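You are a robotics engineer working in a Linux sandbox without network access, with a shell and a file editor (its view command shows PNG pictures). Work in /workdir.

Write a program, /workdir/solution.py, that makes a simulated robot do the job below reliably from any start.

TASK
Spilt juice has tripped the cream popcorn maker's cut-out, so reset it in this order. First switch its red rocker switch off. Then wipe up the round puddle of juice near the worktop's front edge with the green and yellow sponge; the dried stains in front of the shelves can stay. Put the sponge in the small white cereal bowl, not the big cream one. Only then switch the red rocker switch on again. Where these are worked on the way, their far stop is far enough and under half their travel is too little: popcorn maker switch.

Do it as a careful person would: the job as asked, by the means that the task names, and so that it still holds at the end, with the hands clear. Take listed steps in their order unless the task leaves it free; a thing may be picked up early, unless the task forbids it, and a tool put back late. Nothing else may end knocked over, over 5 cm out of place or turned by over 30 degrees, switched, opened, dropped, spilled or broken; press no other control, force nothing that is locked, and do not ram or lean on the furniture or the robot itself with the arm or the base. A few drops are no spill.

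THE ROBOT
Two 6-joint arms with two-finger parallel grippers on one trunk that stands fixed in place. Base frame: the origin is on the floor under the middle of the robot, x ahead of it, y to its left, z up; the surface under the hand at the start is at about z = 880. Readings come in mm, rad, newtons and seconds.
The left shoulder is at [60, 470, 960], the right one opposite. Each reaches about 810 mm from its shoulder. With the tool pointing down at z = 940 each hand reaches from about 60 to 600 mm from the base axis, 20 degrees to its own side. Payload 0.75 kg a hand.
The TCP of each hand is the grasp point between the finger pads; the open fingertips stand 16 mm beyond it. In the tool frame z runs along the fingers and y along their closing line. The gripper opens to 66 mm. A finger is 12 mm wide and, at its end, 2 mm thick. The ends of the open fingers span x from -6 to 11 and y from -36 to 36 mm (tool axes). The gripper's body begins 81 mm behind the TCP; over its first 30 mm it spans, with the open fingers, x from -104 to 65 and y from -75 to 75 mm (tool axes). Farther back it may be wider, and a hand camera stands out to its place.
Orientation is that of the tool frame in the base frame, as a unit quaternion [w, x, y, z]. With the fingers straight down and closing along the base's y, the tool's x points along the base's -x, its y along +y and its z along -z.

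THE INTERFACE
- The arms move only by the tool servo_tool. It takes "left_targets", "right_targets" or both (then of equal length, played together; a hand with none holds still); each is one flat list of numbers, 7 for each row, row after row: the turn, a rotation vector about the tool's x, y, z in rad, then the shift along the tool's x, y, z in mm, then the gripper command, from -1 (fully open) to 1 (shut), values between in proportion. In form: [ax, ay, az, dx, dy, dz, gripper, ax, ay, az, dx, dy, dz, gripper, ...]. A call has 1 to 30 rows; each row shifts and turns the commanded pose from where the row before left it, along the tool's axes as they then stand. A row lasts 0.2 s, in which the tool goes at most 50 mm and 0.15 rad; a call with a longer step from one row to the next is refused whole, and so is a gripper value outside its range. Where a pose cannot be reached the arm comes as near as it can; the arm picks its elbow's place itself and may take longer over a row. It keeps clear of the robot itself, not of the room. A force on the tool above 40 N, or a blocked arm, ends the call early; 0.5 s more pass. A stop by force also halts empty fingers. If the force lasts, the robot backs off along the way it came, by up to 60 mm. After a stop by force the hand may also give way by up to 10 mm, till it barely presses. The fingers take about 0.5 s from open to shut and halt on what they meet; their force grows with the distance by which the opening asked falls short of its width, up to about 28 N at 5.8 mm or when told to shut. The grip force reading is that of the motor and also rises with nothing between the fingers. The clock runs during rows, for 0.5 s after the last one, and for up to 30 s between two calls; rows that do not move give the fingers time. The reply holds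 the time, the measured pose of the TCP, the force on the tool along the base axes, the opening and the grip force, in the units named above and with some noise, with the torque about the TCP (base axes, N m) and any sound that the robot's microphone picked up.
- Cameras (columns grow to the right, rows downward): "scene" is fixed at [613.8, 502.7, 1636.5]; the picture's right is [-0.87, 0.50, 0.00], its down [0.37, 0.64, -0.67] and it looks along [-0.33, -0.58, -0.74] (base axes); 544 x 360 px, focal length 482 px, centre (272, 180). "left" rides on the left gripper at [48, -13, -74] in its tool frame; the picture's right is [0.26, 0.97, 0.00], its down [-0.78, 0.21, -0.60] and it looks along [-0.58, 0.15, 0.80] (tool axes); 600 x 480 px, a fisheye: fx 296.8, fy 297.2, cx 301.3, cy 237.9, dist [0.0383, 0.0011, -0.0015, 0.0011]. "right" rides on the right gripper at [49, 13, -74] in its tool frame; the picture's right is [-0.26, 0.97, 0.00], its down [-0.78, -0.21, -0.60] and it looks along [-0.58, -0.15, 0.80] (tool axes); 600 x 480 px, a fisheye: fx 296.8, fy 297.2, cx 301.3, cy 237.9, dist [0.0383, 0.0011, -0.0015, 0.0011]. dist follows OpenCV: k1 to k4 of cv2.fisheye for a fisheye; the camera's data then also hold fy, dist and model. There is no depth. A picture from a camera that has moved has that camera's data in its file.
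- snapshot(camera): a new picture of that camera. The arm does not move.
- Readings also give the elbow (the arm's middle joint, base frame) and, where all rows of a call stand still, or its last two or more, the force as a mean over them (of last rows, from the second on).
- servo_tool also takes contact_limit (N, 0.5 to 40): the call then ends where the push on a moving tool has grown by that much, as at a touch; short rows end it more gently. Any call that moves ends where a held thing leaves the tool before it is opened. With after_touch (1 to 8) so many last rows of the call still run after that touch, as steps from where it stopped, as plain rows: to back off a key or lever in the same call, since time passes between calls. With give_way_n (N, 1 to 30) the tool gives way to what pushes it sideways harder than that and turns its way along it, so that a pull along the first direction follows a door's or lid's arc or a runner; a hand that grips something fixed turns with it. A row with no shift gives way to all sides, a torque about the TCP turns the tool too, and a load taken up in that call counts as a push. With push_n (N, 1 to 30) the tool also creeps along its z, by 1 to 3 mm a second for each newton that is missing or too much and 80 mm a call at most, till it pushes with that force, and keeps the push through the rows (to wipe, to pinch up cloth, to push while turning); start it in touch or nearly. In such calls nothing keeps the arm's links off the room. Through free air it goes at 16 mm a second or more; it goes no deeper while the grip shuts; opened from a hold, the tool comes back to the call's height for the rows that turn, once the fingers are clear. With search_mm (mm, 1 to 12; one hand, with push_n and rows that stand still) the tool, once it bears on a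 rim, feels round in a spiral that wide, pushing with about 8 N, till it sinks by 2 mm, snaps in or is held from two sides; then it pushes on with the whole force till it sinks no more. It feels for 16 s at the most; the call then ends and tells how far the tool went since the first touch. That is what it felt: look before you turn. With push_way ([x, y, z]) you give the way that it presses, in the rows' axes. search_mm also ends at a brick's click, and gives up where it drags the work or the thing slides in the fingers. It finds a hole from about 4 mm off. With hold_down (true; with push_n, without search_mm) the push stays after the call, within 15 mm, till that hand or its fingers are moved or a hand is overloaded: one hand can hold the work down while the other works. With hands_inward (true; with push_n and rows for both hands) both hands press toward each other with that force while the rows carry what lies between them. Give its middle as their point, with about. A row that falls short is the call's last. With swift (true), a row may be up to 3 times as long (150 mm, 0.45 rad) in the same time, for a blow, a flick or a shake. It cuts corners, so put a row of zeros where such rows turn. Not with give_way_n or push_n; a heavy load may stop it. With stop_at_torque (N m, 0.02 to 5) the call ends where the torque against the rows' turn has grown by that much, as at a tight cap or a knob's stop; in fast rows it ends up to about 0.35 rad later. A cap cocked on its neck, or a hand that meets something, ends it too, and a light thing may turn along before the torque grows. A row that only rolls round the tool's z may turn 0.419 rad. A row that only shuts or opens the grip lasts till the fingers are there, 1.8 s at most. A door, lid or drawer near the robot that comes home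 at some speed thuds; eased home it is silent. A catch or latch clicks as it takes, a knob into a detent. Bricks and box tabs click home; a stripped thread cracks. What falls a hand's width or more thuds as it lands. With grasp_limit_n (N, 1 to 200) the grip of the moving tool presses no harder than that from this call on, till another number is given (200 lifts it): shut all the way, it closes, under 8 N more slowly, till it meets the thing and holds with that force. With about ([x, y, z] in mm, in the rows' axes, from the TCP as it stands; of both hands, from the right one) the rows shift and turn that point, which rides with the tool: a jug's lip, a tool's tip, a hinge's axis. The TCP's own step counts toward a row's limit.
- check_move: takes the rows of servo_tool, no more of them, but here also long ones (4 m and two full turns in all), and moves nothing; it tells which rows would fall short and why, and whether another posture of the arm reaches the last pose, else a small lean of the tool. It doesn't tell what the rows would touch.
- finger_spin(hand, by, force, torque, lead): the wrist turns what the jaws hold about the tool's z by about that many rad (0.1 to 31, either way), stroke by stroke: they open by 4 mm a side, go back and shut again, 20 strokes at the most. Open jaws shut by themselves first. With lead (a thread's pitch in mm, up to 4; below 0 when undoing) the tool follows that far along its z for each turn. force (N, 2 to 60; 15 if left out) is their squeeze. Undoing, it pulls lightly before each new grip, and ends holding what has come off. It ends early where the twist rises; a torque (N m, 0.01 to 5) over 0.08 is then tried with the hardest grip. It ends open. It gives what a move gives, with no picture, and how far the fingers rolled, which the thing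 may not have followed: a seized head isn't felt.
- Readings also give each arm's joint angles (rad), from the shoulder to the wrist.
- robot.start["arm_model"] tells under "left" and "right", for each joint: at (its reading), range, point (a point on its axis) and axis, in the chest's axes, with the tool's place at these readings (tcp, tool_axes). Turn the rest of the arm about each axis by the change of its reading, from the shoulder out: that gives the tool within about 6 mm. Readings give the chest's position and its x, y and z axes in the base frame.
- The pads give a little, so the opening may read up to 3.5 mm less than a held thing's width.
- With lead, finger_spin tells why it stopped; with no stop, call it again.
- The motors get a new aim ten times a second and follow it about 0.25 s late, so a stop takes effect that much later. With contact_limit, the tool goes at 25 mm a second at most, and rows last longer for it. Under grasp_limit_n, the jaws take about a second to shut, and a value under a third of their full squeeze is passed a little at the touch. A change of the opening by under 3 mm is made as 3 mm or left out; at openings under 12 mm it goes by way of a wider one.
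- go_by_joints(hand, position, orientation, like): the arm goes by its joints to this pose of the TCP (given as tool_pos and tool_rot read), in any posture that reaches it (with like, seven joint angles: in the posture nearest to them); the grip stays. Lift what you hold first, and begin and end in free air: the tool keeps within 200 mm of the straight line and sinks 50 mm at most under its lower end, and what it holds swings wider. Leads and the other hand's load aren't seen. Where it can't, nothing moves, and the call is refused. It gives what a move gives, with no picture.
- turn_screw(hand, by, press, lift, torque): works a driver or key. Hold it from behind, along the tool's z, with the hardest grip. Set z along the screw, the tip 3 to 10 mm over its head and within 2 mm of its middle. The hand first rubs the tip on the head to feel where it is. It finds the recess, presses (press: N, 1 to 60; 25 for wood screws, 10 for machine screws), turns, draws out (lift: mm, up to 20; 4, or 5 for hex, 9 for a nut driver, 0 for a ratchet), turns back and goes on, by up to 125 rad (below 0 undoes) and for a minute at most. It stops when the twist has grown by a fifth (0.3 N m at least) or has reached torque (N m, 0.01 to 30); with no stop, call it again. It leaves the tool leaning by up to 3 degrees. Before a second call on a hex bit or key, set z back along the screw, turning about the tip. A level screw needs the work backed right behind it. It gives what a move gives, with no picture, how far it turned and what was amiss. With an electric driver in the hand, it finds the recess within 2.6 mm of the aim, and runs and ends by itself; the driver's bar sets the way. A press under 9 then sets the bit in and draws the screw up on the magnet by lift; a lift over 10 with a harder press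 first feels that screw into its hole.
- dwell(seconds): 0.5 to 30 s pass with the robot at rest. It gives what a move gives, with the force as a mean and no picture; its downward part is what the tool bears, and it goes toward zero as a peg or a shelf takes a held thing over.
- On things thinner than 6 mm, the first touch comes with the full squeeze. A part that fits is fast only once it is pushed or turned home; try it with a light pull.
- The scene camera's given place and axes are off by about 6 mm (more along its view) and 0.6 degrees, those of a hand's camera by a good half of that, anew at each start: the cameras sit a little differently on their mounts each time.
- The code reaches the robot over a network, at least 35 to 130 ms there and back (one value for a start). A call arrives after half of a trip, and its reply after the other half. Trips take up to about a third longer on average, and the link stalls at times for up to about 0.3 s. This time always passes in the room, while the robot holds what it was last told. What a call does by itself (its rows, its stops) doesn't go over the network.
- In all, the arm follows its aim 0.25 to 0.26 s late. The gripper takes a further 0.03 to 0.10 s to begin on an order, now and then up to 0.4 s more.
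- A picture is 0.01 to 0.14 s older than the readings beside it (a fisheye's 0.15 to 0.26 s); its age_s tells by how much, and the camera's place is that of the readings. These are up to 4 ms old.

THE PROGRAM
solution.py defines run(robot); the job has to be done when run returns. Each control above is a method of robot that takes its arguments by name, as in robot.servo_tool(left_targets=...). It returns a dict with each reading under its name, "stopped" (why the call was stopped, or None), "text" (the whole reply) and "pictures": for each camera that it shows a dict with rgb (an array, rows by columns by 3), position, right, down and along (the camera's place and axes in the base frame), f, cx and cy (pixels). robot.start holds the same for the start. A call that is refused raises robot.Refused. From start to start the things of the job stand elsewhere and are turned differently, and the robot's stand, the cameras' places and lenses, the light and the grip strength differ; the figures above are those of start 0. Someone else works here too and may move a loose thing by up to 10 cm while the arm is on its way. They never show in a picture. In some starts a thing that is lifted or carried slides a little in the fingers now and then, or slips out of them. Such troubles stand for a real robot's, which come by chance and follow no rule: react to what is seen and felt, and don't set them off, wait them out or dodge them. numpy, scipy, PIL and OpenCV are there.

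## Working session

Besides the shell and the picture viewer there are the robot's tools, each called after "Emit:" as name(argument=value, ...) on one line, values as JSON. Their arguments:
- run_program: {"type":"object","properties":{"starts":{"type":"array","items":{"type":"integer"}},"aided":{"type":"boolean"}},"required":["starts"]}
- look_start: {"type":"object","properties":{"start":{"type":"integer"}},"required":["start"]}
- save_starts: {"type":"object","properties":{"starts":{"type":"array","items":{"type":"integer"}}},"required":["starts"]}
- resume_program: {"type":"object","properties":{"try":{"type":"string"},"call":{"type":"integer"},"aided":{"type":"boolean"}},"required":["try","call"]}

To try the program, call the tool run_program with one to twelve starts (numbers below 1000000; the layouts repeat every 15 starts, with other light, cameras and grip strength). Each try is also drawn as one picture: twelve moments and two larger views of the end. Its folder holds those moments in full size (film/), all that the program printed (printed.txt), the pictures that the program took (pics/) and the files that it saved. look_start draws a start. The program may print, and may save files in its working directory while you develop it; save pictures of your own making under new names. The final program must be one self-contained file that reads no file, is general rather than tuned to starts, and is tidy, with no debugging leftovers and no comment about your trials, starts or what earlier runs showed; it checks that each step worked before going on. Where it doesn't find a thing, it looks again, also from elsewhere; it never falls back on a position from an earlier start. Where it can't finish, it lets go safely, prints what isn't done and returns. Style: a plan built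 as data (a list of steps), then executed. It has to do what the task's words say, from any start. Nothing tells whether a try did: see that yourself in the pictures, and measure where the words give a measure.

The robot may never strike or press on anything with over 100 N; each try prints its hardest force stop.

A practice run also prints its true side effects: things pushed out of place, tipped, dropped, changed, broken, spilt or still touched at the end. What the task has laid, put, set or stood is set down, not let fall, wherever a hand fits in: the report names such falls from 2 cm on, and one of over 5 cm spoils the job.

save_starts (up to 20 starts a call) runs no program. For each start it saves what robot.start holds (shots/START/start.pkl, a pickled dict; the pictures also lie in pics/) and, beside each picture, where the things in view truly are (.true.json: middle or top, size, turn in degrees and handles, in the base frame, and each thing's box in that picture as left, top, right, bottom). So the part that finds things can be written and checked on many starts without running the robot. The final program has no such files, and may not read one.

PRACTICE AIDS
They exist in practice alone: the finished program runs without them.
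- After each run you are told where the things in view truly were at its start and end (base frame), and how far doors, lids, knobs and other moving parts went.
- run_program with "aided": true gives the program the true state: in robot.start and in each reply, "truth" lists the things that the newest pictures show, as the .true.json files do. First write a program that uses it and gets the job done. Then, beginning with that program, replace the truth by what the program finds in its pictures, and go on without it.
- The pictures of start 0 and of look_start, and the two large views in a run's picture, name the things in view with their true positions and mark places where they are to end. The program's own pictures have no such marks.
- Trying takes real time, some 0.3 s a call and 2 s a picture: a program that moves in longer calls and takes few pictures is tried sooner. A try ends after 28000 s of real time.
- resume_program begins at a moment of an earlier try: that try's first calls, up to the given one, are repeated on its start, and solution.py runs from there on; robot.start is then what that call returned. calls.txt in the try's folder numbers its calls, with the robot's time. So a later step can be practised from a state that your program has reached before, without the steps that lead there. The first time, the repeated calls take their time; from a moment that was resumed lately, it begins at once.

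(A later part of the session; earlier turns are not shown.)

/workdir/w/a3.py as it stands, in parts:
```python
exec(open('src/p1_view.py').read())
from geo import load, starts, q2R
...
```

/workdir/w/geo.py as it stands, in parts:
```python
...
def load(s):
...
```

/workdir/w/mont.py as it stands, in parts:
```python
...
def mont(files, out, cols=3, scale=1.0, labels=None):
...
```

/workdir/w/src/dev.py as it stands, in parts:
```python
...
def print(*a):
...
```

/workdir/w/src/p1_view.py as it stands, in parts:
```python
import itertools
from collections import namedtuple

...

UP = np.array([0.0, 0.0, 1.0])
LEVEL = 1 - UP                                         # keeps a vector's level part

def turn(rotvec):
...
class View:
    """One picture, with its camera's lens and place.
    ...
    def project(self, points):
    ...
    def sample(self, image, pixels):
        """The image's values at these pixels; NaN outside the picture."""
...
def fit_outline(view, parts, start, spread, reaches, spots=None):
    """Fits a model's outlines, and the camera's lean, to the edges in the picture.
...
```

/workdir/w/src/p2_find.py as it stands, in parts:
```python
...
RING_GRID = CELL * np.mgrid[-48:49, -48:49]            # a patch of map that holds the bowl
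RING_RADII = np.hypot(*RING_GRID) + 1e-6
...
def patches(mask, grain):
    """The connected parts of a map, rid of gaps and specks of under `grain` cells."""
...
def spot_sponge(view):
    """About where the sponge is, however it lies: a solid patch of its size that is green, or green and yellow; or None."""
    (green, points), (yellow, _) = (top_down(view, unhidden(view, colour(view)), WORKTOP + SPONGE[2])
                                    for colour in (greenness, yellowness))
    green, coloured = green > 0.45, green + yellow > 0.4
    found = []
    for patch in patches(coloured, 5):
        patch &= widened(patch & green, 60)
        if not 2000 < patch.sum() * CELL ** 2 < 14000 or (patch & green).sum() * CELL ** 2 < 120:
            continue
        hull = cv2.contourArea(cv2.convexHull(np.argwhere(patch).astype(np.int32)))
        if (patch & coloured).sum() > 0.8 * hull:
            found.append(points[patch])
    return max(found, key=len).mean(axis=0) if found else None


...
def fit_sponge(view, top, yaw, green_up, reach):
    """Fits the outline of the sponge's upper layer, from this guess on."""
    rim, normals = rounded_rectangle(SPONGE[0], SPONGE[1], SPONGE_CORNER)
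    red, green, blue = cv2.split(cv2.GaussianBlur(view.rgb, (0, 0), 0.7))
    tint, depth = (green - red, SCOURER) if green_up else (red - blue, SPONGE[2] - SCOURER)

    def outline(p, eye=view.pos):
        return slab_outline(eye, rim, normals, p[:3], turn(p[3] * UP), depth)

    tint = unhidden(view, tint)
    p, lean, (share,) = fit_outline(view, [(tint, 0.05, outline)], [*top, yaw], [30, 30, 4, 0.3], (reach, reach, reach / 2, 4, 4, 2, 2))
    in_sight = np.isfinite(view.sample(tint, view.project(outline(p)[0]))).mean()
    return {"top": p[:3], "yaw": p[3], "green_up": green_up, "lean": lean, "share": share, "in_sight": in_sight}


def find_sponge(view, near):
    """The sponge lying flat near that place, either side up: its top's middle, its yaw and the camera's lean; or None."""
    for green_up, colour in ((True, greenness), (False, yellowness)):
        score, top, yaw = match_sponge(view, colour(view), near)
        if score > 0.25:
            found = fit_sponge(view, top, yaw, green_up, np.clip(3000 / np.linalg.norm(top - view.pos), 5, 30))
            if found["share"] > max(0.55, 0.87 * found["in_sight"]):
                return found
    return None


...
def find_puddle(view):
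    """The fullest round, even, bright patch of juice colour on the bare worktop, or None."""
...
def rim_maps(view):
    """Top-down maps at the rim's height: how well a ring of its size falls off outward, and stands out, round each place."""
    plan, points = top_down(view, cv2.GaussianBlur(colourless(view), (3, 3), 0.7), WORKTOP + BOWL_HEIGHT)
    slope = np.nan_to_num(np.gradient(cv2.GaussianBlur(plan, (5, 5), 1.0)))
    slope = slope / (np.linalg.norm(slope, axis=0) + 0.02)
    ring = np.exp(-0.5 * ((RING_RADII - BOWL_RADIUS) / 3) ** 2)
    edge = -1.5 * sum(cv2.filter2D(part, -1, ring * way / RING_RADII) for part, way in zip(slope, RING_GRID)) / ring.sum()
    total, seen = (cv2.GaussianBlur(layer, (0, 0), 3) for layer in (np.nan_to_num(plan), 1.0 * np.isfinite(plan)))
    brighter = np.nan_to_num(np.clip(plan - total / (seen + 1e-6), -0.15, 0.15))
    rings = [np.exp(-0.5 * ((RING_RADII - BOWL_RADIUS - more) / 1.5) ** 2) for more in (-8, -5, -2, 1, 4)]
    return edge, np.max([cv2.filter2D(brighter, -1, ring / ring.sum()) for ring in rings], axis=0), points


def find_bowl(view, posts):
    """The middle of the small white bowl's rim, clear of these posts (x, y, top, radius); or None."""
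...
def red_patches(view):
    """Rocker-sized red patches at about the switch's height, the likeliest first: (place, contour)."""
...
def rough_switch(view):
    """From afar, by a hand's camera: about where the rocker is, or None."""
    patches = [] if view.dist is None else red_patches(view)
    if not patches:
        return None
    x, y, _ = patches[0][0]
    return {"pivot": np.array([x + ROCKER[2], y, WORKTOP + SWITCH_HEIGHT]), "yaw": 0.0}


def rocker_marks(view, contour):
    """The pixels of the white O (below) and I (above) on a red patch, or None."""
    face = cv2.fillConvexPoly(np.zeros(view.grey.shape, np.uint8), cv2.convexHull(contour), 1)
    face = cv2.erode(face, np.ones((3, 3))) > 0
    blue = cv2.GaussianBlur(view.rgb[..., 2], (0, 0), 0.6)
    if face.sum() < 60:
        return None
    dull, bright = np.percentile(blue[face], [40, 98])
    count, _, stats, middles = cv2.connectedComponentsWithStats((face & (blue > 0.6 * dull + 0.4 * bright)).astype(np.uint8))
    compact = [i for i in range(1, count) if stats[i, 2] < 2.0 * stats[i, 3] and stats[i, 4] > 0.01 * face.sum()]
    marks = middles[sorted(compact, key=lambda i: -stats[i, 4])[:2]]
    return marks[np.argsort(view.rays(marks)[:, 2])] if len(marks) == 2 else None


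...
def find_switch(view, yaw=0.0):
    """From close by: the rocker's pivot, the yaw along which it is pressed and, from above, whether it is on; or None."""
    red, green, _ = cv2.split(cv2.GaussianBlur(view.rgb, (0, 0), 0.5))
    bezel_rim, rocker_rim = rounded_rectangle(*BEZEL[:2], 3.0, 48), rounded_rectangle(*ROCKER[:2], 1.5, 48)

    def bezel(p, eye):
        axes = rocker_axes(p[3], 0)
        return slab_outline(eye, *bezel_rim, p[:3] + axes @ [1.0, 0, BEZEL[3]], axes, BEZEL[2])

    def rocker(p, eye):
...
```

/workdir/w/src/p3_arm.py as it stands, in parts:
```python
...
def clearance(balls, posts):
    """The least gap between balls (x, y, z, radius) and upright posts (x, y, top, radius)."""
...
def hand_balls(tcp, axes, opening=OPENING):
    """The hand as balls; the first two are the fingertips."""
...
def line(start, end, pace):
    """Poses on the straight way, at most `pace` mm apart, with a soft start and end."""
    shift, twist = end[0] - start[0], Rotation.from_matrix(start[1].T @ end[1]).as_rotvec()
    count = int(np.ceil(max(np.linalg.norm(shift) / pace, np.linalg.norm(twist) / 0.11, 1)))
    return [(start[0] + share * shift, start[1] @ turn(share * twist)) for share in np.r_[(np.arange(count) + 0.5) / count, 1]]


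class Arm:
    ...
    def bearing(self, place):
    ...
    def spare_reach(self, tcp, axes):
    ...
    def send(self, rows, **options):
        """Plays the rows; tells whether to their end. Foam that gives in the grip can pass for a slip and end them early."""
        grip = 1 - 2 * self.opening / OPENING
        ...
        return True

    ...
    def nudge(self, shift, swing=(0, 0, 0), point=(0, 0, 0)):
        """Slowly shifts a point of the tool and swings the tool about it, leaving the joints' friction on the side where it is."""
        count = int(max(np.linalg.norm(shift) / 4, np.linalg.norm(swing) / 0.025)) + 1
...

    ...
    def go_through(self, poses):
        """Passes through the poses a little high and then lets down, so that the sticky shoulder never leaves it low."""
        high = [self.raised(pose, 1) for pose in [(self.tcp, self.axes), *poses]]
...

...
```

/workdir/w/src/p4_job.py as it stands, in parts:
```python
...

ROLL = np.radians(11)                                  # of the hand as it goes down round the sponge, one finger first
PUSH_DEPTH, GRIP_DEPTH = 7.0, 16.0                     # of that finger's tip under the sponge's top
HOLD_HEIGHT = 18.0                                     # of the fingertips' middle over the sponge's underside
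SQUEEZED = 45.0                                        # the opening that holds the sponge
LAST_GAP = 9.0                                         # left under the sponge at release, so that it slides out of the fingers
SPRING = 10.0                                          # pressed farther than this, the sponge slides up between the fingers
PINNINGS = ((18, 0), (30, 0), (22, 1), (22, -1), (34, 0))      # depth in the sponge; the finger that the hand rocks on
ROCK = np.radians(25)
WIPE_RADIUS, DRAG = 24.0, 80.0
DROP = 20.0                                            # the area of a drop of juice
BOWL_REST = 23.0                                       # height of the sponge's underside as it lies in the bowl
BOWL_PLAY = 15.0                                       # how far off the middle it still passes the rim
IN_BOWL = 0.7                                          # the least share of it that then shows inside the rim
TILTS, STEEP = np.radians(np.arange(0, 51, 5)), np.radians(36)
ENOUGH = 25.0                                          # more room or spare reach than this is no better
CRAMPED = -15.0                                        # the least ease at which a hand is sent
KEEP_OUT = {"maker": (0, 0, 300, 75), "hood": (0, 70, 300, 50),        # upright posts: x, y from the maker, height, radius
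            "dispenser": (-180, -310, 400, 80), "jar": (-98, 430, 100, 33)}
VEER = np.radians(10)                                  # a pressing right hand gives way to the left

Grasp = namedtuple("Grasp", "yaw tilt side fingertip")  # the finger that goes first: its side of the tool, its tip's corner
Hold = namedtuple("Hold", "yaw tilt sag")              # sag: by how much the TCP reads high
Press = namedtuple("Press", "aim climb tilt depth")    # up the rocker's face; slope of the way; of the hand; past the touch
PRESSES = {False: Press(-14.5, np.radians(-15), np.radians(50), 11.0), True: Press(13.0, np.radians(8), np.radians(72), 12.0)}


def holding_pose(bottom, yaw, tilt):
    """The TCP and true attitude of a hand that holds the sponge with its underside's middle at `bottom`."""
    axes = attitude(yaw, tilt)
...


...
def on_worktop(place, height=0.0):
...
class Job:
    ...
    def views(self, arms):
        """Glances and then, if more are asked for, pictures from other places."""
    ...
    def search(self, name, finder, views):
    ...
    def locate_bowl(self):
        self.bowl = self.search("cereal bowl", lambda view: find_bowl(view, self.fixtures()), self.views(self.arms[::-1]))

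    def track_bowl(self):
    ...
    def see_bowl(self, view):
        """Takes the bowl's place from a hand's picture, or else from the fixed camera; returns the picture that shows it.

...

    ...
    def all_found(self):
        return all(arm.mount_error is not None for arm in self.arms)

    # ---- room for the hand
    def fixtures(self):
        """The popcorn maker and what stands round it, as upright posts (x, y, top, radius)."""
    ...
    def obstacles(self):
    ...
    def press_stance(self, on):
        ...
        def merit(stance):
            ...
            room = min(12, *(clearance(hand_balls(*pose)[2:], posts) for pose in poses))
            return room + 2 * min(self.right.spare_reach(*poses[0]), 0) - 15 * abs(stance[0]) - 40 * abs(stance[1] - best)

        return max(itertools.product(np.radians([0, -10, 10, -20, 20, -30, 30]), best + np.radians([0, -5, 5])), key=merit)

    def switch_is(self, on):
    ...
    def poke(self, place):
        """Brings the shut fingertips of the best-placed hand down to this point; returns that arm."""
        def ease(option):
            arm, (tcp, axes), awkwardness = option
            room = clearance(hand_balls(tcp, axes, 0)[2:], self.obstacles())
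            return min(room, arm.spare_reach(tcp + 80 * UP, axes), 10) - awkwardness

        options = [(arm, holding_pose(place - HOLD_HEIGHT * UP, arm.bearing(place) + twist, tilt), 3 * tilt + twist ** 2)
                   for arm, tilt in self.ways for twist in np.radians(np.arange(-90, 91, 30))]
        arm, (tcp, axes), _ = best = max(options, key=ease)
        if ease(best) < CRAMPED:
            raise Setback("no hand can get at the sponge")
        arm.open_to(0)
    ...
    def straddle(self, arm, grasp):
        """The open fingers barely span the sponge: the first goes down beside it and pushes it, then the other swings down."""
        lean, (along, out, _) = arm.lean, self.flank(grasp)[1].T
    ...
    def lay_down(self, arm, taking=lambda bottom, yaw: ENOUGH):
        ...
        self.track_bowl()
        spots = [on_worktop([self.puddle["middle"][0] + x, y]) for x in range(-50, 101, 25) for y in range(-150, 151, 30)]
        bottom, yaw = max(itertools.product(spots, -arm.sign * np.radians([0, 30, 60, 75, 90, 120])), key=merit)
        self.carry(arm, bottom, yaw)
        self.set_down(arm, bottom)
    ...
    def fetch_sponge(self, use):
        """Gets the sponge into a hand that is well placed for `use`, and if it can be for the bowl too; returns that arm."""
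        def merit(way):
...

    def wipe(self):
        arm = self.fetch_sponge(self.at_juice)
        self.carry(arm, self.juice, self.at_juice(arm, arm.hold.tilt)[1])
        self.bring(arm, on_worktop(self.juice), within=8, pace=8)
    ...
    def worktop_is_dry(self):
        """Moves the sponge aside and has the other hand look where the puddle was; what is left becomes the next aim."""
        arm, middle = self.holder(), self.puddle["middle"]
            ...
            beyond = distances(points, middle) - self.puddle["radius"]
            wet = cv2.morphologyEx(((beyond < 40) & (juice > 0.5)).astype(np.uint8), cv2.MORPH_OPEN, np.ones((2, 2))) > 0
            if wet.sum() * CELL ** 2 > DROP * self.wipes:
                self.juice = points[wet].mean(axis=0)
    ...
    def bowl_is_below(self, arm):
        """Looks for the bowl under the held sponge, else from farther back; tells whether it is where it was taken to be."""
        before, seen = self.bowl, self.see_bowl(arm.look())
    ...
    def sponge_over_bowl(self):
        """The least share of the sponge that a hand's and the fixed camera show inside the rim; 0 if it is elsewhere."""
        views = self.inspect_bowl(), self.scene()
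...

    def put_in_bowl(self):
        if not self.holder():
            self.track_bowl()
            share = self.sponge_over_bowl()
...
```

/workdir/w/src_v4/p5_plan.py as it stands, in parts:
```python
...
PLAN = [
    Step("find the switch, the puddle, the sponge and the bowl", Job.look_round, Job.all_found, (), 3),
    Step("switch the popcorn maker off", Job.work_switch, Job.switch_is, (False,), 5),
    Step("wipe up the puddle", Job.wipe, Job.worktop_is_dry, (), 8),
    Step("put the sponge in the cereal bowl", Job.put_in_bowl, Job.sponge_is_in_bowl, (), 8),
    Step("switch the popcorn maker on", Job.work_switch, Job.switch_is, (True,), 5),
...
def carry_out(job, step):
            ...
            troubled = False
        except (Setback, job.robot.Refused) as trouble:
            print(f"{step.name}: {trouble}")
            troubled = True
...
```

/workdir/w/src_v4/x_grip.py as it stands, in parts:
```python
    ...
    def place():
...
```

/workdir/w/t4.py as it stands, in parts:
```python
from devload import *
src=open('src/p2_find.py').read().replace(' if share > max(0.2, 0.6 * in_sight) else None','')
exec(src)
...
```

```bash
cd /workdir/w && cp -r src src_v5 && python3 - <<'E'
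def sub(f, a, b):
    s=open('src/'+f).read(); assert s.count(a)==1,(f,a[:60],s.count(a)); open('src/'+f,'w').write(s.replace(a,b))
f='p1_view.py'
sub(f,'import itertools\n','''"""Resets the popcorn maker: switch off, wipe up the puddle, sponge into the cereal bowl, switch on.

PLAN, at the end of the file, lists the steps; each has an action and a check by camera, and is
tried again till the check holds. Things are found by colour and by fitting their outlines to the
pictures. The soft joints leave a hand some way off its readings, so the fingers are lined up
with the switch, the sponge and the bowl by the hand's own camera.

Lengths are in mm, angles in rad, and places in the base frame unless told otherwise.
"""

import itertools
''')
sub(f,'''UP = np.array([0.0, 0.0, 1.0])
''','''# --------------------------------------------------------------------------- geometry and pictures

UP = np.array([0.0, 0.0, 1.0])
''')
f='p2_find.py'
sub(f,'"""About where the sponge is, however it lies: a solid patch of its size that is green, or green and yellow; or None."""','"""About where the sponge is, however it lies: a solid green or green and yellow patch of its size; or None."""')
sub(f,'''    p, lean, (share,) = fit_outline(view, [(tint, 0.05, outline)], [*top, yaw], [30, 30, 4, 0.3], (reach, reach, reach / 2, 4, 4, 2, 2))
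''','''    p, lean, (share,) = fit_outline(view, [(tint, 0.05, outline)], [*top, yaw], [30, 30, 4, 0.3],
                                    (reach, reach, reach / 2, 4, 4, 2, 2))
''')
sub(f,'''"""The sponge lying flat near that place, either side up: its top's middle, its yaw and the camera's lean; or None."""''','''"""The sponge lying flat near there, either side up: its top's middle, its yaw and the camera's lean; or None."""''')
sub(f,'''"""Top-down maps at the rim's height: how well a ring of its size falls off outward, and stands out, round each place."""''','''"""Maps at the rim's height: how well a ring of its size round each place falls off outward, and stands out."""''')
sub(f,'''    edge = -1.5 * sum(cv2.filter2D(part, -1, ring * way / RING_RADII) for part, way in zip(slope, RING_GRID)) / ring.sum()
''','''    outward = ring / ring.sum() * RING_GRID / RING_RADII
    edge = -1.5 * sum(cv2.filter2D(part, -1, weights) for part, weights in zip(slope, outward))
''')
sub(f,'''    count, _, stats, middles = cv2.connectedComponentsWithStats((face & (blue > 0.6 * dull + 0.4 * bright)).astype(np.uint8))
''','''    white = face & (blue > 0.6 * dull + 0.4 * bright)
    count, _, stats, middles = cv2.connectedComponentsWithStats(white.astype(np.uint8))
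''')
sub(f,'''"""From close by: the rocker's pivot, the yaw along which it is pressed and, from above, whether it is on; or None."""''','''"""From close by: the rocker's pivot, the yaw along which it is pressed and whether it is on; or None."""''')
sub(f,'''    patches = [] if view.dist is None else red_patches(view)
    if not patches:
        return None
    x, y, _ = patches[0][0]
''','''    found = [] if view.dist is None else red_patches(view)
    if not found:
        return None
    x, y, _ = found[0][0]
''')
f='p3_arm.py'
sub(f,'''    return [(start[0] + share * shift, start[1] @ turn(share * twist)) for share in np.r_[(np.arange(count) + 0.5) / count, 1]]
''','''    shares = np.r_[(np.arange(count) + 0.5) / count, 1]
    return [(start[0] + share * shift, start[1] @ turn(share * twist)) for share in shares]
''')
sub(f,'"""Plays the rows; tells whether to their end. Foam that gives in the grip can pass for a slip and end them early."""','"""Plays the rows; tells whether to their end. Foam that gives in the grip can end them as a slip would."""')
sub(f,'''"""Slowly shifts a point of the tool and swings the tool about it, leaving the joints' friction on the side where it is."""''','''"""Slowly shifts a point of the tool and swings the tool about it, with no detour for the joints' friction."""''')
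sub(f,'"""Passes through the poses a little high and then lets down, so that the sticky shoulder never leaves it low."""','"""Passes the poses a little high and then lets down, so that the sticky shoulder never leaves it low."""')
f='p4_job.py'
s=open('src/'+f).read()
a=s.index('ROLL = np.radians(11)'); b=s.index('def holding_pose(')
s=s[:a]+'''ROLL = np.radians(11)                    # of the hand as it goes down round the sponge, one finger first
PUSH_DEPTH, GRIP_DEPTH = 7.0, 16.0       # of that finger's tip under the sponge's top
HOLD_HEIGHT = 18.0                       # of the fingertips' middle over the sponge's underside
SQUEEZED = 45.0                          # the opening that holds the sponge
LAST_GAP = 9.0                           # left under the sponge at release, so that it slides out of the fingers
PINNINGS = ((18, 0), (30, 0), (22, 1), (22, -1), (34, 0))      # depth in a clinging sponge; the finger to rock on
ROCK = np.radians(25)
SPRING = 10.0                            # pressed farther than this, the sponge slides up between the fingers
WIPE_RADIUS, DRAG = 24.0, 80.0
DROP = 20.0                              # the area of a drop of juice
BOWL_REST = 23.0                         # height of the sponge's underside as it lies in the bowl
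BOWL_PLAY = 15.0                         # how far off the middle it still passes the rim
IN_BOWL = 0.7                            # the least share of it that then shows inside the rim
TILTS, STEEP = np.radians(np.arange(0, 51, 5)), np.radians(36)
ENOUGH = 25.0                            # more room or spare reach than this is no better
CRAMPED = -15.0                          # the least ease at which a hand is sent
VEER = np.radians(10)                    # a pressing right hand gives way to the left
KEEP_OUT = {                             # upright posts: x and y from the maker's middle, height, radius
    "maker": (0, 0, 300, 75), "hood": (0, 70, 300, 50), "dispenser": (-180, -310, 400, 80), "jar": (-98, 430, 100, 33)}

Grasp = namedtuple("Grasp", "yaw tilt side fingertip")     # side and fingertip: of the finger that goes first
Hold = namedtuple("Hold", "yaw tilt sag")                  # sag: by how much the TCP reads high
Press = namedtuple("Press", "aim climb tilt depth")        # up the rocker; slope of the way; of the hand; past touch
PRESSES = {False: Press(-14.5, np.radians(-15), np.radians(50), 11.0),
           True: Press(13.0, np.radians(8), np.radians(72), 12.0)}


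'''+s[b:]
open('src/'+f,'w').write(s)
sub(f,'''        self.bowl = self.search("cereal bowl", lambda view: find_bowl(view, self.fixtures()), self.views(self.arms[::-1]))
''','''        views = self.views([self.left, self.right])
        self.bowl = self.search("cereal bowl", lambda view: find_bowl(view, self.fixtures()), views)
''')
sub(f,'''"""Takes the bowl's place from a hand's picture, or else from the fixed camera; returns the picture that shows it.''','''"""Takes the bowl's place from a hand's picture, or else the fixed camera's; returns the one that shows it.''')
sub(f,'''            return room + 2 * min(self.right.spare_reach(*poses[0]), 0) - 15 * abs(stance[0]) - 40 * abs(stance[1] - best)

        return max(itertools.product(np.radians([0, -10, 10, -20, 20, -30, 30]), best + np.radians([0, -5, 5])), key=merit)
''','''            reach = min(self.right.spare_reach(*poses[0]), 0)
            return room + 2 * reach - 15 * abs(stance[0]) - 40 * abs(stance[1] - best)

        swings, tilts = np.radians([0, -10, 10, -20, 20, -30, 30]), best + np.radians([0, -5, 5])
        return max(itertools.product(swings, tilts), key=merit)
''')
sub(f,'''        def ease(option):
            arm, (tcp, axes), awkwardness = option
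            room = clearance(hand_balls(tcp, axes, 0)[2:], self.obstacles())
            return min(room, arm.spare_reach(tcp + 80 * UP, axes), 10) - awkwardness

        options = [(arm, holding_pose(place - HOLD_HEIGHT * UP, arm.bearing(place) + twist, tilt), 3 * tilt + twist ** 2)
                   for arm, tilt in self.ways for twist in np.radians(np.arange(-90, 91, 30))]
        arm, (tcp, axes), _ = best = max(options, key=ease)
        if ease(best) < CRAMPED:
''','''        options = []
        for (arm, tilt), twist in itertools.product(self.ways, np.radians(np.arange(-90, 91, 30))):
            tcp, axes = holding_pose(place - HOLD_HEIGHT * UP, arm.bearing(place) + twist, tilt)
            room = clearance(hand_balls(tcp, axes, 0)[2:], self.obstacles())
            ease = min(room, arm.spare_reach(tcp + 80 * UP, axes), 10) - 3 * tilt - twist ** 2
            options.append((ease, arm, tcp, axes))
        ease, arm, tcp, axes = max(options, key=lambda option: option[0])
        if ease < CRAMPED:
''')
sub(f,'"""The open fingers barely span the sponge: the first goes down beside it and pushes it, then the other swings down."""','"""The fingers barely span the sponge: one goes down beside it and pushes it, then the other swings down."""')
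sub(f,'''        spots = [on_worktop([self.puddle["middle"][0] + x, y]) for x in range(-50, 101, 25) for y in range(-150, 151, 30)]
        bottom, yaw = max(itertools.product(spots, -arm.sign * np.radians([0, 30, 60, 75, 90, 120])), key=merit)
''','''        spots = map(on_worktop, itertools.product(self.puddle["middle"][0] + np.arange(-50, 101, 25),
                                                  np.arange(-150, 151, 30)))
        bottom, yaw = max(itertools.product(spots, -arm.sign * np.radians([0, 30, 60, 75, 90, 120])), key=merit)
''')
sub(f,'"""Gets the sponge into a hand that is well placed for `use`, and if it can be for the bowl too; returns that arm."""','"""Gets the sponge into a hand well placed for `use`, and if it can be for the bowl too; returns that arm."""')
sub(f,'"""Moves the sponge aside and has the other hand look where the puddle was; what is left becomes the next aim."""','"""Moves the sponge aside and has the other hand look where the puddle was; what is left is the next aim."""')
sub(f,'''            wet = cv2.morphologyEx(((beyond < 40) & (juice > 0.5)).astype(np.uint8), cv2.MORPH_OPEN, np.ones((2, 2))) > 0
''','''            wet = ((beyond < 40) & (juice > 0.5)).astype(np.uint8)
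            wet = cv2.morphologyEx(wet, cv2.MORPH_OPEN, np.ones((2, 2))) > 0
''')
sub(f,'"""Looks for the bowl under the held sponge, else from farther back; tells whether it is where it was taken to be."""','"""Looks for the bowl under the held sponge, else from farther back; tells whether it has kept its place."""')
sub(f,'''"""The least share of the sponge that a hand's and the fixed camera show inside the rim; 0 if it is elsewhere."""''','''"""The least share of the sponge that a hand's and the fixed camera show inside the rim; 0 if it is away."""''')
sub(f,'''        return all(arm.mount_error is not None for arm in self.arms)
''','''        return all(thing is not None for thing in (self.switch, self.puddle, self.sponge, self.bowl))
''')
sub(f,'''    def rub_dummy''' if False else '''    def wipe(self):
''','''    def wipe(self):
        """Presses the sponge on the juice and rubs round it three times."""
''')
sub(f,'''    def put_in_bowl(self):
''','''    def put_in_bowl(self):
        """Sets the sponge down in the bowl, unless it has slipped and fallen there."""
''')
f='p5_plan.py'
sub(f,'''        except (Setback, job.robot.Refused) as trouble:
''','''        except (Setback, job.robot.Refused, ValueError) as trouble:
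''')
E
./build.sh dev; for f in src/p?_*.py; do awk -v f=$f 'length>120{print f":"NR": "$0}' $f; done; python3 -m pyflakes ../solution.py 2>&1 | head; sed -n 1,14p src/p2_find.py | cut -c1-120 | head -3; cat src/p5_plan.py | sed -n 5,14p
```

```text
1465 ../../solution.py
python3.13: No module named pyflakes


# --------------------------------------------------------------------------- the things
Step = namedtuple("Step", "name act check arguments tries")

PLAN = [
    Step("find the switch, the puddle, the sponge and the bowl", Job.look_round, Job.all_found, (), 3),
    Step("switch the popcorn maker off", Job.work_switch, Job.switch_is, (False,), 5),
    Step("wipe up the puddle", Job.wipe, Job.worktop_is_dry, (), 8),
    Step("put the sponge in the cereal bowl", Job.put_in_bowl, Job.sponge_is_in_bowl, (), 8),
    Step("switch the popcorn maker on", Job.work_switch, Job.switch_is, (True,), 5),
]
```

Emit:
run_program(starts=[117,119,120,121,122,123,124,125,126,127,128,129], aided=true)

```text
start 117: the program ran to its end; ended at 248 s after 162 calls; force stops 0; side effects: none; picture: runs/051_start117/film.png
truly, at the start (base frame, mm): popcorn maker switch middle [572.0, -110.0, 932.0], turned to 12.0 degrees (shut -12.0, open 12.0); sponge middle [297.0, -146.0, 896.0]; cereal bowl middle [548.0, 160.0, 914.0], turned -80.0 degrees; dispenser knob middle [418.0, -406.0, 1031.0], turned to -0.0 degrees (shut 0.0, open 360.0); cereal dispenser middle [480.0, -423.0, 1060.0], turned -105.0 degrees; popcorn maker hood middle [650.0, -69.0, 1117.0], turned -180.0 degrees; popcorn maker middle [648.0, -110.0, 971.0], turned -180.0 degrees; popping corn jar middle [550.0, 320.0, 927.0], turned -80.0 degrees
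truly, at the end (base frame, mm): popcorn maker switch middle [574.0, -111.0, 932.0], turned to 12.0 degrees (shut -12.0, open 12.0); sponge middle [545.0, 155.0, 922.0]; cereal bowl middle [548.0, 160.0, 914.0], turned -79.0 degrees; dispenser knob middle [418.0, -406.0, 1031.0], turned to -0.0 degrees (shut 0.0, open 360.0); jar lid middle [550.0, 320.0, 972.0], turned -80.0 degrees; cereal dispenser middle [480.0, -423.0, 1060.0], turned -105.0 degrees; popping corn jar middle [550.0, 320.0, 927.0], turned -80.0 degrees; popcorn maker hood middle [652.0, -70.0, 1117.0], turned -179.0 degrees; popcorn maker middle [651.0, -110.0, 971.0], turned -179.0 degrees
truly, parts that move: popcorn maker switch turns from -12 (shut) to 12 (open) degrees: 12 at the start, -12 to 12 on the way, 12 at the end; dispenser knob turns from 0 (shut) to 360 (open) degrees: -0 at the start, -0 to -0 on the way, -0 at the end; dial turns from 0 (shut) to 355 (open) degrees: 0 at the start, 0 to 0 on the way, 0 at the end

start 119: the program ran to its end; ended at 290 s after 196 calls; force stops 0; side effects: none; picture: runs/051_start119/film.png
truly, at the start (base frame, mm): popcorn maker switch middle [572.0, -160.0, 932.0], turned to 12.0 degrees (shut -12.0, open 12.0); sponge middle [274.0, -213.0, 896.0]; cereal bowl middle [468.0, 124.0, 914.0], turned -110.0 degrees; dispenser knob middle [418.0, -456.0, 1031.0], turned to -0.0 degrees (shut 0.0, open 360.0); popcorn maker hood middle [650.0, -119.0, 1117.0], turned -180.0 degrees; jar lid middle [550.0, 270.0, 972.0], turned -80.0 degrees; cereal dispenser middle [480.0, -473.0, 1060.0], turned -105.0 degrees; popping corn jar middle [550.0, 270.0, 927.0], turned -80.0 degrees; popcorn maker middle [648.0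, -160.0, 971.0], turned -180.0 degrees
truly, at the end (base frame, mm): popcorn maker switch middle [577.0, -159.0, 932.0], turned to 12.0 degrees (shut -12.0, open 12.0); sponge middle [469.0, 123.0, 921.0]; cereal bowl middle [468.0, 124.0, 914.0], turned -110.0 degrees; dispenser knob middle [418.0, -456.0, 1031.0], turned to -0.0 degrees (shut 0.0, open 360.0); jar lid middle [550.0, 270.0, 972.0], turned -80.0 degrees; cereal dispenser middle [480.0, -473.0, 1060.0], turned -105.0 degrees; popping corn jar middle [550.0, 270.0, 927.0], turned -80.0 degrees; popcorn maker hood middle [656.0, -119.0, 1117.0], turned 180.0 degrees; popcorn maker middle [654.0, -160.0, 971.0], turned 180.0 degrees
truly, parts that move: popcorn maker switch turns from -12 (shut) to 12 (open) degrees: 12 at the start, -12 to 12 on the way, 12 at the end; dispenser knob turns from 0 (shut) to 360 (open) degrees: -0 at the start, -0 to -0 on the way, -0 at the end; dial turns from 0 (shut) to 355 (open) degrees: 0 at the start, 0 to 0 on the way, 0 at the end

start 120: the program ran to its end; ended at 273 s after 188 calls; force stops 0; side effects: none; picture: runs/051_start120/film.png
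truly, at the start (base frame, mm): popcorn maker switch middle [572.0, -110.0, 932.0], turned to 12.0 degrees (shut -12.0, open 12.0); sponge middle [431.0, -191.0, 896.0]; cereal bowl middle [465.0, 167.0, 914.0], turned -119.0 degrees; dispenser knob middle [418.0, -406.0, 1031.0], turned to -0.0 degrees (shut 0.0, open 360.0); cereal dispenser middle [480.0, -423.0, 1060.0], turned -105.0 degrees; popcorn maker hood middle [650.0, -69.0, 1117.0], turned 180.0 degrees; jar lid middle [550.0, 320.0, 972.0], turned -80.0 degrees; popcorn maker middle [648.0, -110.0, 971.0], turned 180.0 degrees; popping corn jar middle [550.0, 320.0, 927.0], turned -80.0 degrees
truly, at the end (base frame, mm): popcorn maker switch middle [575.0, -106.0, 932.0], turned to 12.0 degrees (shut -12.0, open 12.0); sponge middle [464.0, 167.0, 921.0]; cereal bowl middle [465.0, 167.0, 914.0], turned -119.0 degrees; dispenser knob middle [418.0, -406.0, 1031.0], turned to -0.0 degrees (shut 0.0, open 360.0); cereal dispenser middle [480.0, -423.0, 1060.0], turned -105.0 degrees; jar lid middle [550.0, 320.0, 972.0], turned -80.0 degrees; popping corn jar middle [550.0, 320.0, 927.0], turned -80.0 degrees; popcorn maker hood middle [655.0, -68.0, 1117.0], turned 178.0 degrees; popcorn maker middle [652.0, -109.0, 971.0], turned 178.0 degrees
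truly, parts that move: popcorn maker switch turns from -12 (shut) to 12 (open) degrees: 12 at the start, -12 to 12 on the way, 12 at the end; dispenser knob turns from 0 (shut) to 360 (open) degrees: -0 at the start, -0 to -0 on the way, -0 at the end; dial turns from 0 (shut) to 355 (open) degrees: 0 at the start, 0 to 0 on the way, 0 at the end

start 121: the program ran to its end; ended at 269 s after 189 calls; force stops 0; side effects: none; picture: runs/051_start121/film.png
truly, at the start (base frame, mm): popcorn maker switch middle [622.0, -110.0, 932.0], turned to 12.0 degrees (shut -12.0, open 12.0); sponge middle [430.0, -160.0, 896.0]; cereal bowl middle [381.0, 197.0, 914.0], turned -132.0 degrees; dispenser knob middle [468.0, -406.0, 1031.0], turned to -0.0 degrees (shut 0.0, open 360.0); cereal dispenser middle [530.0, -423.0, 1060.0], turned -105.0 degrees; popcorn maker hood middle [700.0, -69.0, 1117.0], turned 180.0 degrees; jar lid middle [600.0, 320.0, 972.0], turned -80.0 degrees; popcorn maker middle [698.0, -110.0, 971.0], turned 180.0 degrees; popping corn jar middle [600.0, 320.0, 927.0], turned -80.0 degrees
truly, at the end (base frame, mm): popcorn maker switch middle [625.0, -109.0, 932.0], turned to 12.0 degrees (shut -12.0, open 12.0); sponge middle [379.0, 197.0, 921.0]; cereal bowl middle [381.0, 197.0, 914.0], turned -132.0 degrees; dispenser knob middle [468.0, -406.0, 1031.0], turned to -0.0 degrees (shut 0.0, open 360.0); cereal dispenser middle [530.0, -423.0, 1060.0], turned -105.0 degrees; jar lid middle [600.0, 320.0, 972.0], turned -80.0 degrees; popping corn jar middle [600.0, 320.0, 927.0], turned -80.0 degrees; popcorn maker hood middle [703.0, -69.0, 1117.0], turned 179.0 degrees
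truly, parts that move: popcorn maker switch turns from -12 (shut) to 12 (open) degrees: 12 at the start, -12 to 12 on the way, 12 at the end; dispenser knob turns from 0 (shut) to 360 (open) degrees: -0 at the start, -0 to -0 on the way, -0 at the end; top right pantry counter drawer slides from 0 (shut) to 705 (open) mm: 0 at the start, 0 to 0 on the way, 0 at the end; dial turns from 0 (shut) to 355 (open) degrees: 0 at the start, 0 to 0 on the way, 0 at the end

start 122: the program ran to its end; ended at 215 s after 147 calls; force stops 0; side effects: none; picture: runs/051_start122/film.png
truly, at the start (base frame, mm): popcorn maker switch middle [572.0, -10.0, 932.0], turned to 12.0 degrees (shut -12.0, open 12.0); sponge middle [273.0, -66.0, 896.0]; cereal bowl middle [538.0, 230.0, 914.0], turned -141.0 degrees; dispenser knob middle [418.0, -306.0, 1031.0], turned to -0.0 degrees (shut 0.0, open 360.0); dispenser lid middle [470.0, -320.0, 1259.0], turned -105.0 degrees; cereal dispenser middle [480.0, -323.0, 1060.0], turned -105.0 degrees; jar lid middle [550.0, 420.0, 972.0], turned -80.0 degrees; popcorn maker hood middle [650.0, 31.0, 1117.0], turned 180.0 degrees; popping corn jar middle [550.0, 420.0, 927.0], turned -80.0 degrees; popcorn maker middle [648.0, -10.0, 971.0], turned 180.0 degrees
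truly, at the end (base frame, mm): popcorn maker switch middle [573.0, -6.0, 932.0], turned to 12.0 degrees (shut -12.0, open 12.0); sponge middle [536.0, 231.0, 921.0]; cereal bowl middle [538.0, 230.0, 914.0], turned -141.0 degrees; dispenser knob middle [418.0, -306.0, 1031.0], turned to -0.0 degrees (shut 0.0, open 360.0); dispenser lid middle [470.0, -320.0, 1259.0], turned -105.0 degrees; cereal dispenser middle [480.0, -323.0, 1060.0], turned -105.0 degrees; jar lid middle [550.0, 420.0, 972.0], turned -80.0 degrees; popping corn jar middle [550.0, 420.0, 927.0], turned -80.0 degrees; popcorn maker hood middle [653.0, 32.0, 1117.0], turned 178.0 degrees
truly, parts that move: popcorn maker switch turns from -12 (shut) to 12 (open) degrees: 12 at the start, -12 to 12 on the way, 12 at the end; dispenser knob turns from 0 (shut) to 360 (open) degrees: -0 at the start, -0 to -0 on the way, -0 at the end; dial turns from 0 (shut) to 355 (open) degrees: 0 at the start, 0 to 0 on the way, 0 at the end

start 123: the program ran to its end; ended at 255 s after 181 calls; force stops 0; side effects: none; picture: runs/051_start123/film.png
truly, at the start (base frame, mm): popcorn maker switch middle [572.0, -110.0, 932.0], turned to 12.0 degrees (shut -12.0, open 12.0); sponge middle [429.0, -172.0, 896.0]; cereal bowl middle [452.0, 140.0, 914.0], turned 17.0 degrees; dispenser knob middle [418.0, -406.0, 1031.0], turned to -0.0 degrees (shut 0.0, open 360.0); cereal dispenser middle [480.0, -423.0, 1060.0], turned -105.0 degrees; popcorn maker hood middle [650.0, -69.0, 1117.0], turned 180.0 degrees; jar lid middle [550.0, 320.0, 972.0], turned -80.0 degrees; popcorn maker middle [648.0, -110.0, 971.0], turned 180.0 degrees; popping corn jar middle [550.0, 320.0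, 927.0], turned -80.0 degrees
truly, at the end (base frame, mm): popcorn maker switch middle [573.0, -110.0, 932.0], turned to 12.0 degrees (shut -12.0, open 12.0); sponge middle [449.0, 142.0, 921.0]; cereal bowl middle [452.0, 140.0, 914.0], turned 17.0 degrees; dispenser knob middle [418.0, -406.0, 1031.0], turned to -0.0 degrees (shut 0.0, open 360.0); cereal dispenser middle [480.0, -423.0, 1060.0], turned -105.0 degrees; jar lid middle [550.0, 320.0, 972.0], turned -80.0 degrees; popping corn jar middle [550.0, 320.0, 927.0], turned -80.0 degrees; popcorn maker hood middle [652.0, -69.0, 1117.0], turned 180.0 degrees; popcorn maker middle [650.0, -110.0, 971.0], turned 180.0 degrees
truly, parts that move: popcorn maker switch turns from -12 (shut) to 12 (open) degrees: 12 at the start, -12 to 12 on the way, 12 at the end; dispenser knob turns from 0 (shut) to 360 (open) degrees: -0 at the start, -0 to -0 on the way, -0 at the end; dial turns from 0 (shut) to 355 (open) degrees: 0 at the start, 0 to 0 on the way, 0 at the end

start 124: the program ran to its end; ended at 281 s after 197 calls; force stops 0; side effects: none; picture: runs/051_start124/film.png
truly, at the start (base frame, mm): popcorn maker switch middle [622.0, -110.0, 932.0], turned to 12.0 degrees (shut -12.0, open 12.0); sponge middle [324.0, -216.0, 896.0]; cereal bowl middle [544.0, 149.0, 914.0], turned -164.0 degrees; dispenser knob middle [468.0, -406.0, 1031.0], turned to -0.0 degrees (shut 0.0, open 360.0); cereal dispenser middle [530.0, -423.0, 1060.0], turned -105.0 degrees; popcorn maker hood middle [700.0, -69.0, 1117.0], turned 180.0 degrees; jar lid middle [600.0, 320.0, 972.0], turned -80.0 degrees; popcorn maker middle [698.0, -110.0, 971.0], turned 180.0 degrees; popping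 corn jar middle [600.0, 320.0, 927.0], turned -80.0 degrees
truly, at the end (base frame, mm): popcorn maker switch middle [623.0, -110.0, 932.0], turned to 12.0 degrees (shut -12.0, open 12.0); sponge middle [543.0, 151.0, 921.0]; cereal bowl middle [544.0, 149.0, 914.0], turned -164.0 degrees; dispenser knob middle [468.0, -406.0, 1031.0], turned to -0.0 degrees (shut 0.0, open 360.0); cereal dispenser middle [530.0, -423.0, 1060.0], turned -105.0 degrees; jar lid middle [600.0, 320.0, 972.0], turned -80.0 degrees; popping corn jar middle [600.0, 320.0, 927.0], turned -80.0 degrees; popcorn maker hood middle [701.0, -70.0, 1117.0], turned -180.0 degrees
truly, parts that move: popcorn maker switch turns from -12 (shut) to 12 (open) degrees: 12 at the start, -12 to 12 on the way, 12 at the end; dispenser knob turns from 0 (shut) to 360 (open) degrees: -0 at the start, -0 to -0 on the way, -0 at the end; dial turns from 0 (shut) to 355 (open) degrees: 0 at the start, 0 to 0 on the way, 0 at the end; top right pantry counter drawer slides from 0 (shut) to 705 (open) mm: 0 at the start, 0 to 0 on the way, 0 at the end

start 125: the program ran to its end; ended at 282 s after 200 calls; force stops 0; side effects: none; picture: runs/051_start125/film.png
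truly, at the start (base frame, mm): popcorn maker switch middle [572.0, -160.0, 932.0], turned to 12.0 degrees (shut -12.0, open 12.0); sponge middle [412.0, -287.0, 896.0]; cereal bowl middle [467.0, 109.0, 914.0], turned -21.0 degrees; dispenser knob middle [418.0, -456.0, 1031.0], turned to -0.0 degrees (shut 0.0, open 360.0); dispenser lid middle [470.0, -470.0, 1259.0], turned -105.0 degrees; cereal dispenser middle [480.0, -473.0, 1060.0], turned -105.0 degrees; jar lid middle [550.0, 270.0, 972.0], turned -80.0 degrees; popcorn maker hood middle [650.0, -119.0, 1117.0], turned 180.0 degrees; popping corn jar middle [550.0, 270.0, 927.0], turned -80.0 degrees; popcorn maker middle [648.0, -160.0, 971.0], turned 180.0 degrees
truly, at the end (base frame, mm): popcorn maker switch middle [575.0, -162.0, 932.0], turned to 12.0 degrees (shut -12.0, open 12.0); sponge middle [454.0, 101.0, 926.0]; cereal bowl middle [467.0, 109.0, 914.0], turned -21.0 degrees; dispenser knob middle [418.0, -456.0, 1031.0], turned to -0.0 degrees (shut 0.0, open 360.0); jar lid middle [550.0, 270.0, 972.0], turned -80.0 degrees; dispenser lid middle [470.0, -470.0, 1259.0], turned -105.0 degrees; popping corn jar middle [550.0, 270.0, 927.0], turned -80.0 degrees; cereal dispenser middle [480.0, -473.0, 1060.0], turned -105.0 degrees; popcorn maker hood middle [653.0, -120.0, 1117.0], turned -179.0 degrees; popcorn maker middle [652.0, -161.0, 971.0], turned -179.0 degrees
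truly, parts that move: popcorn maker switch turns from -12 (shut) to 12 (open) degrees: 12 at the start, -12 to 12 on the way, 12 at the end; dispenser knob turns from 0 (shut) to 360 (open) degrees: -0 at the start, -0 to -0 on the way, -0 at the end; dial turns from 0 (shut) to 355 (open) degrees: 0 at the start, 0 to 0 on the way, 0 at the end

start 126: the program ran to its end; ended at 223 s after 148 calls; force stops 0; side effects: none; picture: runs/051_start126/film.png
truly, at the start (base frame, mm): popcorn maker switch middle [622.0, -160.0, 932.0], turned to 12.0 degrees (shut -12.0, open 12.0); sponge middle [504.0, -210.0, 896.0]; cereal bowl middle [382.0, 69.0, 914.0], turned 1.0 degrees; dispenser knob middle [468.0, -456.0, 1031.0], turned to -0.0 degrees (shut 0.0, open 360.0); dispenser lid middle [520.0, -470.0, 1259.0], turned -105.0 degrees; cereal dispenser middle [530.0, -473.0, 1060.0], turned -105.0 degrees; jar lid middle [600.0, 270.0, 972.0], turned -80.0 degrees; popcorn maker hood middle [700.0, -119.0, 1117.0], turned -180.0 degrees; popping corn jar middle [600.0, 270.0, 927.0], turned -80.0 degrees
truly, at the end (base frame, mm): popcorn maker switch middle [627.0, -159.0, 932.0], turned to 12.0 degrees (shut -12.0, open 12.0); sponge middle [383.0, 66.0, 921.0]; cereal bowl middle [382.0, 69.0, 914.0], turned 1.0 degrees; dispenser knob middle [468.0, -456.0, 1031.0], turned to -0.0 degrees (shut 0.0, open 360.0); jar lid middle [600.0, 270.0, 972.0], turned -80.0 degrees; dispenser lid middle [520.0, -470.0, 1259.0], turned -105.0 degrees; cereal dispenser middle [530.0, -473.0, 1060.0], turned -105.0 degrees; popping corn jar middle [600.0, 270.0, 927.0], turned -80.0 degrees; popcorn maker hood middle [706.0, -119.0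, 1117.0], turned 180.0 degrees
truly, parts that move: popcorn maker switch turns from -12 (shut) to 12 (open) degrees: 12 at the start, -12 to 12 on the way, 12 at the end; dispenser knob turns from 0 (shut) to 360 (open) degrees: -0 at the start, -0 to -0 on the way, -0 at the end; dial turns from 0 (shut) to 355 (open) degrees: 0 at the start, 0 to 0 on the way, 0 at the end

start 127: the program ran to its end; ended at 285 s after 196 calls; force stops 0; side effects: none; picture: runs/051_start127/film.png
truly, at the start (base frame, mm): popcorn maker switch middle [622.0, -60.0, 932.0], turned to 12.0 degrees (shut -12.0, open 12.0); sponge middle [351.0, -141.0, 896.0]; cereal bowl middle [596.0, 129.0, 914.0], turned -15.0 degrees; dispenser knob middle [468.0, -356.0, 1031.0], turned to -0.0 degrees (shut 0.0, open 360.0); cereal dispenser middle [530.0, -373.0, 1060.0], turned -105.0 degrees; popcorn maker hood middle [700.0, -19.0, 1117.0], turned -180.0 degrees
truly, at the end (base frame, mm): popcorn maker switch middle [625.0, -55.0, 932.0], turned to 12.0 degrees (shut -12.0, open 12.0); sponge middle [597.0, 128.0, 921.0]; cereal bowl middle [596.0, 129.0, 914.0], turned -15.0 degrees; dispenser knob middle [468.0, -356.0, 1031.0], turned to -0.0 degrees (shut 0.0, open 360.0); dispenser lid middle [520.0, -370.0, 1259.0], turned -105.0 degrees; cereal dispenser middle [530.0, -373.0, 1060.0], turned -105.0 degrees; jar lid middle [600.0, 370.0, 972.0], turned -80.0 degrees; popping corn jar middle [600.0, 370.0, 927.0], turned -80.0 degrees
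truly, parts that move: popcorn maker switch turns from -12 (shut) to 12 (open) degrees: 12 at the start, -12 to 12 on the way, 12 at the end; dispenser knob turns from 0 (shut) to 360 (open) degrees: -0 at the start, -0 to -0 on the way, -0 at the end; dial turns from 0 (shut) to 355 (open) degrees: 0 at the start, 0 to 0 on the way, 0 at the end; top right pantry counter drawer slides from 0 (shut) to 705 (open) mm: 0 at the start, 0 to 0 on the way, 0 at the end

start 128: the program ran to its end; ended at 258 s after 179 calls; force stops 0; side effects: none; picture: runs/051_start128/film.png
truly, at the start (base frame, mm): popcorn maker switch middle [622.0, -60.0, 932.0], turned to 12.0 degrees (shut -12.0, open 12.0); sponge middle [381.0, -172.0, 896.0]; cereal bowl middle [635.0, 167.0, 914.0], turned -109.0 degrees; dispenser knob middle [468.0, -356.0, 1031.0], turned to -0.0 degrees (shut 0.0, open 360.0); dispenser lid middle [520.0, -370.0, 1259.0], turned -105.0 degrees; cereal dispenser middle [530.0, -373.0, 1060.0], turned -105.0 degrees; popcorn maker hood middle [700.0, -19.0, 1117.0], turned 180.0 degrees
truly, at the end (base frame, mm): popcorn maker switch middle [625.0, -55.0, 932.0], turned to 12.0 degrees (shut -12.0, open 12.0); sponge middle [636.0, 165.0, 921.0]; cereal bowl middle [635.0, 167.0, 914.0], turned -109.0 degrees; dispenser knob middle [468.0, -356.0, 1031.0], turned to -0.0 degrees (shut 0.0, open 360.0); dispenser lid middle [520.0, -370.0, 1259.0], turned -105.0 degrees; cereal dispenser middle [530.0, -373.0, 1060.0], turned -105.0 degrees; jar lid middle [600.0, 370.0, 972.0], turned -80.0 degrees; popping corn jar middle [600.0, 370.0, 927.0], turned -80.0 degrees
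truly, parts that move: popcorn maker switch turns from -12 (shut) to 12 (open) degrees: 12 at the start, -12 to 12 on the way, 12 at the end; dispenser knob turns from 0 (shut) to 360 (open) degrees: -0 at the start, -0 to -0 on the way, -0 at the end; dial turns from 0 (shut) to 355 (open) degrees: 0 at the start, 0 to 0 on the way, 0 at the end; top right pantry counter drawer slides from 0 (shut) to 705 (open) mm: 0 at the start, 0 to 0 on the way, 0 at the end

start 129: the program ran to its end; ended at 269 s after 187 calls; force stops 0; side effects: none; picture: runs/051_start129/film.png
truly, at the start (base frame, mm): popcorn maker switch middle [622.0, -110.0, 932.0], turned to 12.0 degrees (shut -12.0, open 12.0); sponge middle [408.0, -222.0, 896.0]; cereal bowl middle [597.0, 91.0, 914.0], turned 20.0 degrees; dispenser knob middle [468.0, -406.0, 1031.0], turned to -0.0 degrees (shut 0.0, open 360.0); cereal dispenser middle [530.0, -423.0, 1060.0], turned -105.0 degrees; jar lid middle [600.0, 320.0, 972.0], turned -80.0 degrees; popcorn maker hood middle [700.0, -69.0, 1117.0], turned 180.0 degrees
truly, at the end (base frame, mm): popcorn maker switch middle [625.0, -106.0, 932.0], turned to 12.0 degrees (shut -12.0, open 12.0); sponge middle [586.0, 88.0, 923.0]; cereal bowl middle [597.0, 91.0, 914.0], turned 20.0 degrees; dispenser knob middle [468.0, -406.0, 1031.0], turned to -0.0 degrees (shut 0.0, open 360.0); jar lid middle [600.0, 320.0, 972.0], turned -80.0 degrees; cereal dispenser middle [530.0, -423.0, 1060.0], turned -105.0 degrees; popping corn jar middle [600.0, 320.0, 927.0], turned -80.0 degrees; popcorn maker hood middle [705.0, -68.0, 1117.0], turned 178.0 degrees
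truly, parts that move: popcorn maker switch turns from -12 (shut) to 12 (open) degrees: 12 at the start, -12 to 12 on the way, 12 at the end; dispenser knob turns from 0 (shut) to 360 (open) degrees: -0 at the start, -0 to -0 on the way, -0 at the end; dial turns from 0 (shut) to 355 (open) degrees: 0 at the start, 0 to 0 on the way, 0 at the end; top right pantry counter drawer slides from 0 (shut) to 705 (open) mm: 0 at the start, 0 to 0 on the way, 0 at the end
```

```bash
cd /workdir/w && python3 t27.py 051 | cut -c1-110; cat > t29.py <<'E'
# t29.py RUNPREFIX... : first and last scene picture round the puddle, top-down
from devload import *
import sys,os
ims=[];names=[]
for r in sorted(sum((glob.glob('/workdir/runs/%s_start*'%p) for p in sys.argv[1:]),[])):
    fs=sorted(glob.glob(r+'/pics/*scene*.png'))
    def V(f):
        c=json.load(open(f[:-4]+'.json')); c['rgb']=cv2.imread(f)[...,::-1]; return View(c)
    a,b=V(fs[0]),V(fs[-1]); p=None
    for f in fs[:5]:
        a=V(f); p=find_puddle(a)
        if p: break
    if p is None: print(r,'no puddle in scene'); continue
    g=np.stack([*np.meshgrid(np.arange(-90,90)+p['middle'][0],np.arange(-90,90)+p['middle'][1],indexing='ij'),np.full((180,180),880.)],-1)
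    im=np.concatenate([np.nan_to_num(v.sample(v.raw,v.project(g)))[::-1,::-1,::-1] for v in (a,b)],axis=1).astype(np.uint8)
    ims.append(np.ascontiguousarray(im)); names.append(r.split('start')[-1])
mont(ims,'/tmp/a.png',4,1.0,names)
E
ls ../runs/051_start117/pics | head -4; python3 t29.py 042 051
```

```text
051_start120 > let_go 136s right 880.0 moves 8 pins 1 call 98 144.8  RELEASED [308.0, 37.0, 896.0] 912.0
051_start125 > let_go 213s left 903.0 moves 8 pins 1 call 161 221.3  RELEASED [454.0, 101.0, 926.0] 956.0
21 releases
000_left.json
000_left.png
000_right.json
000_right.png
```

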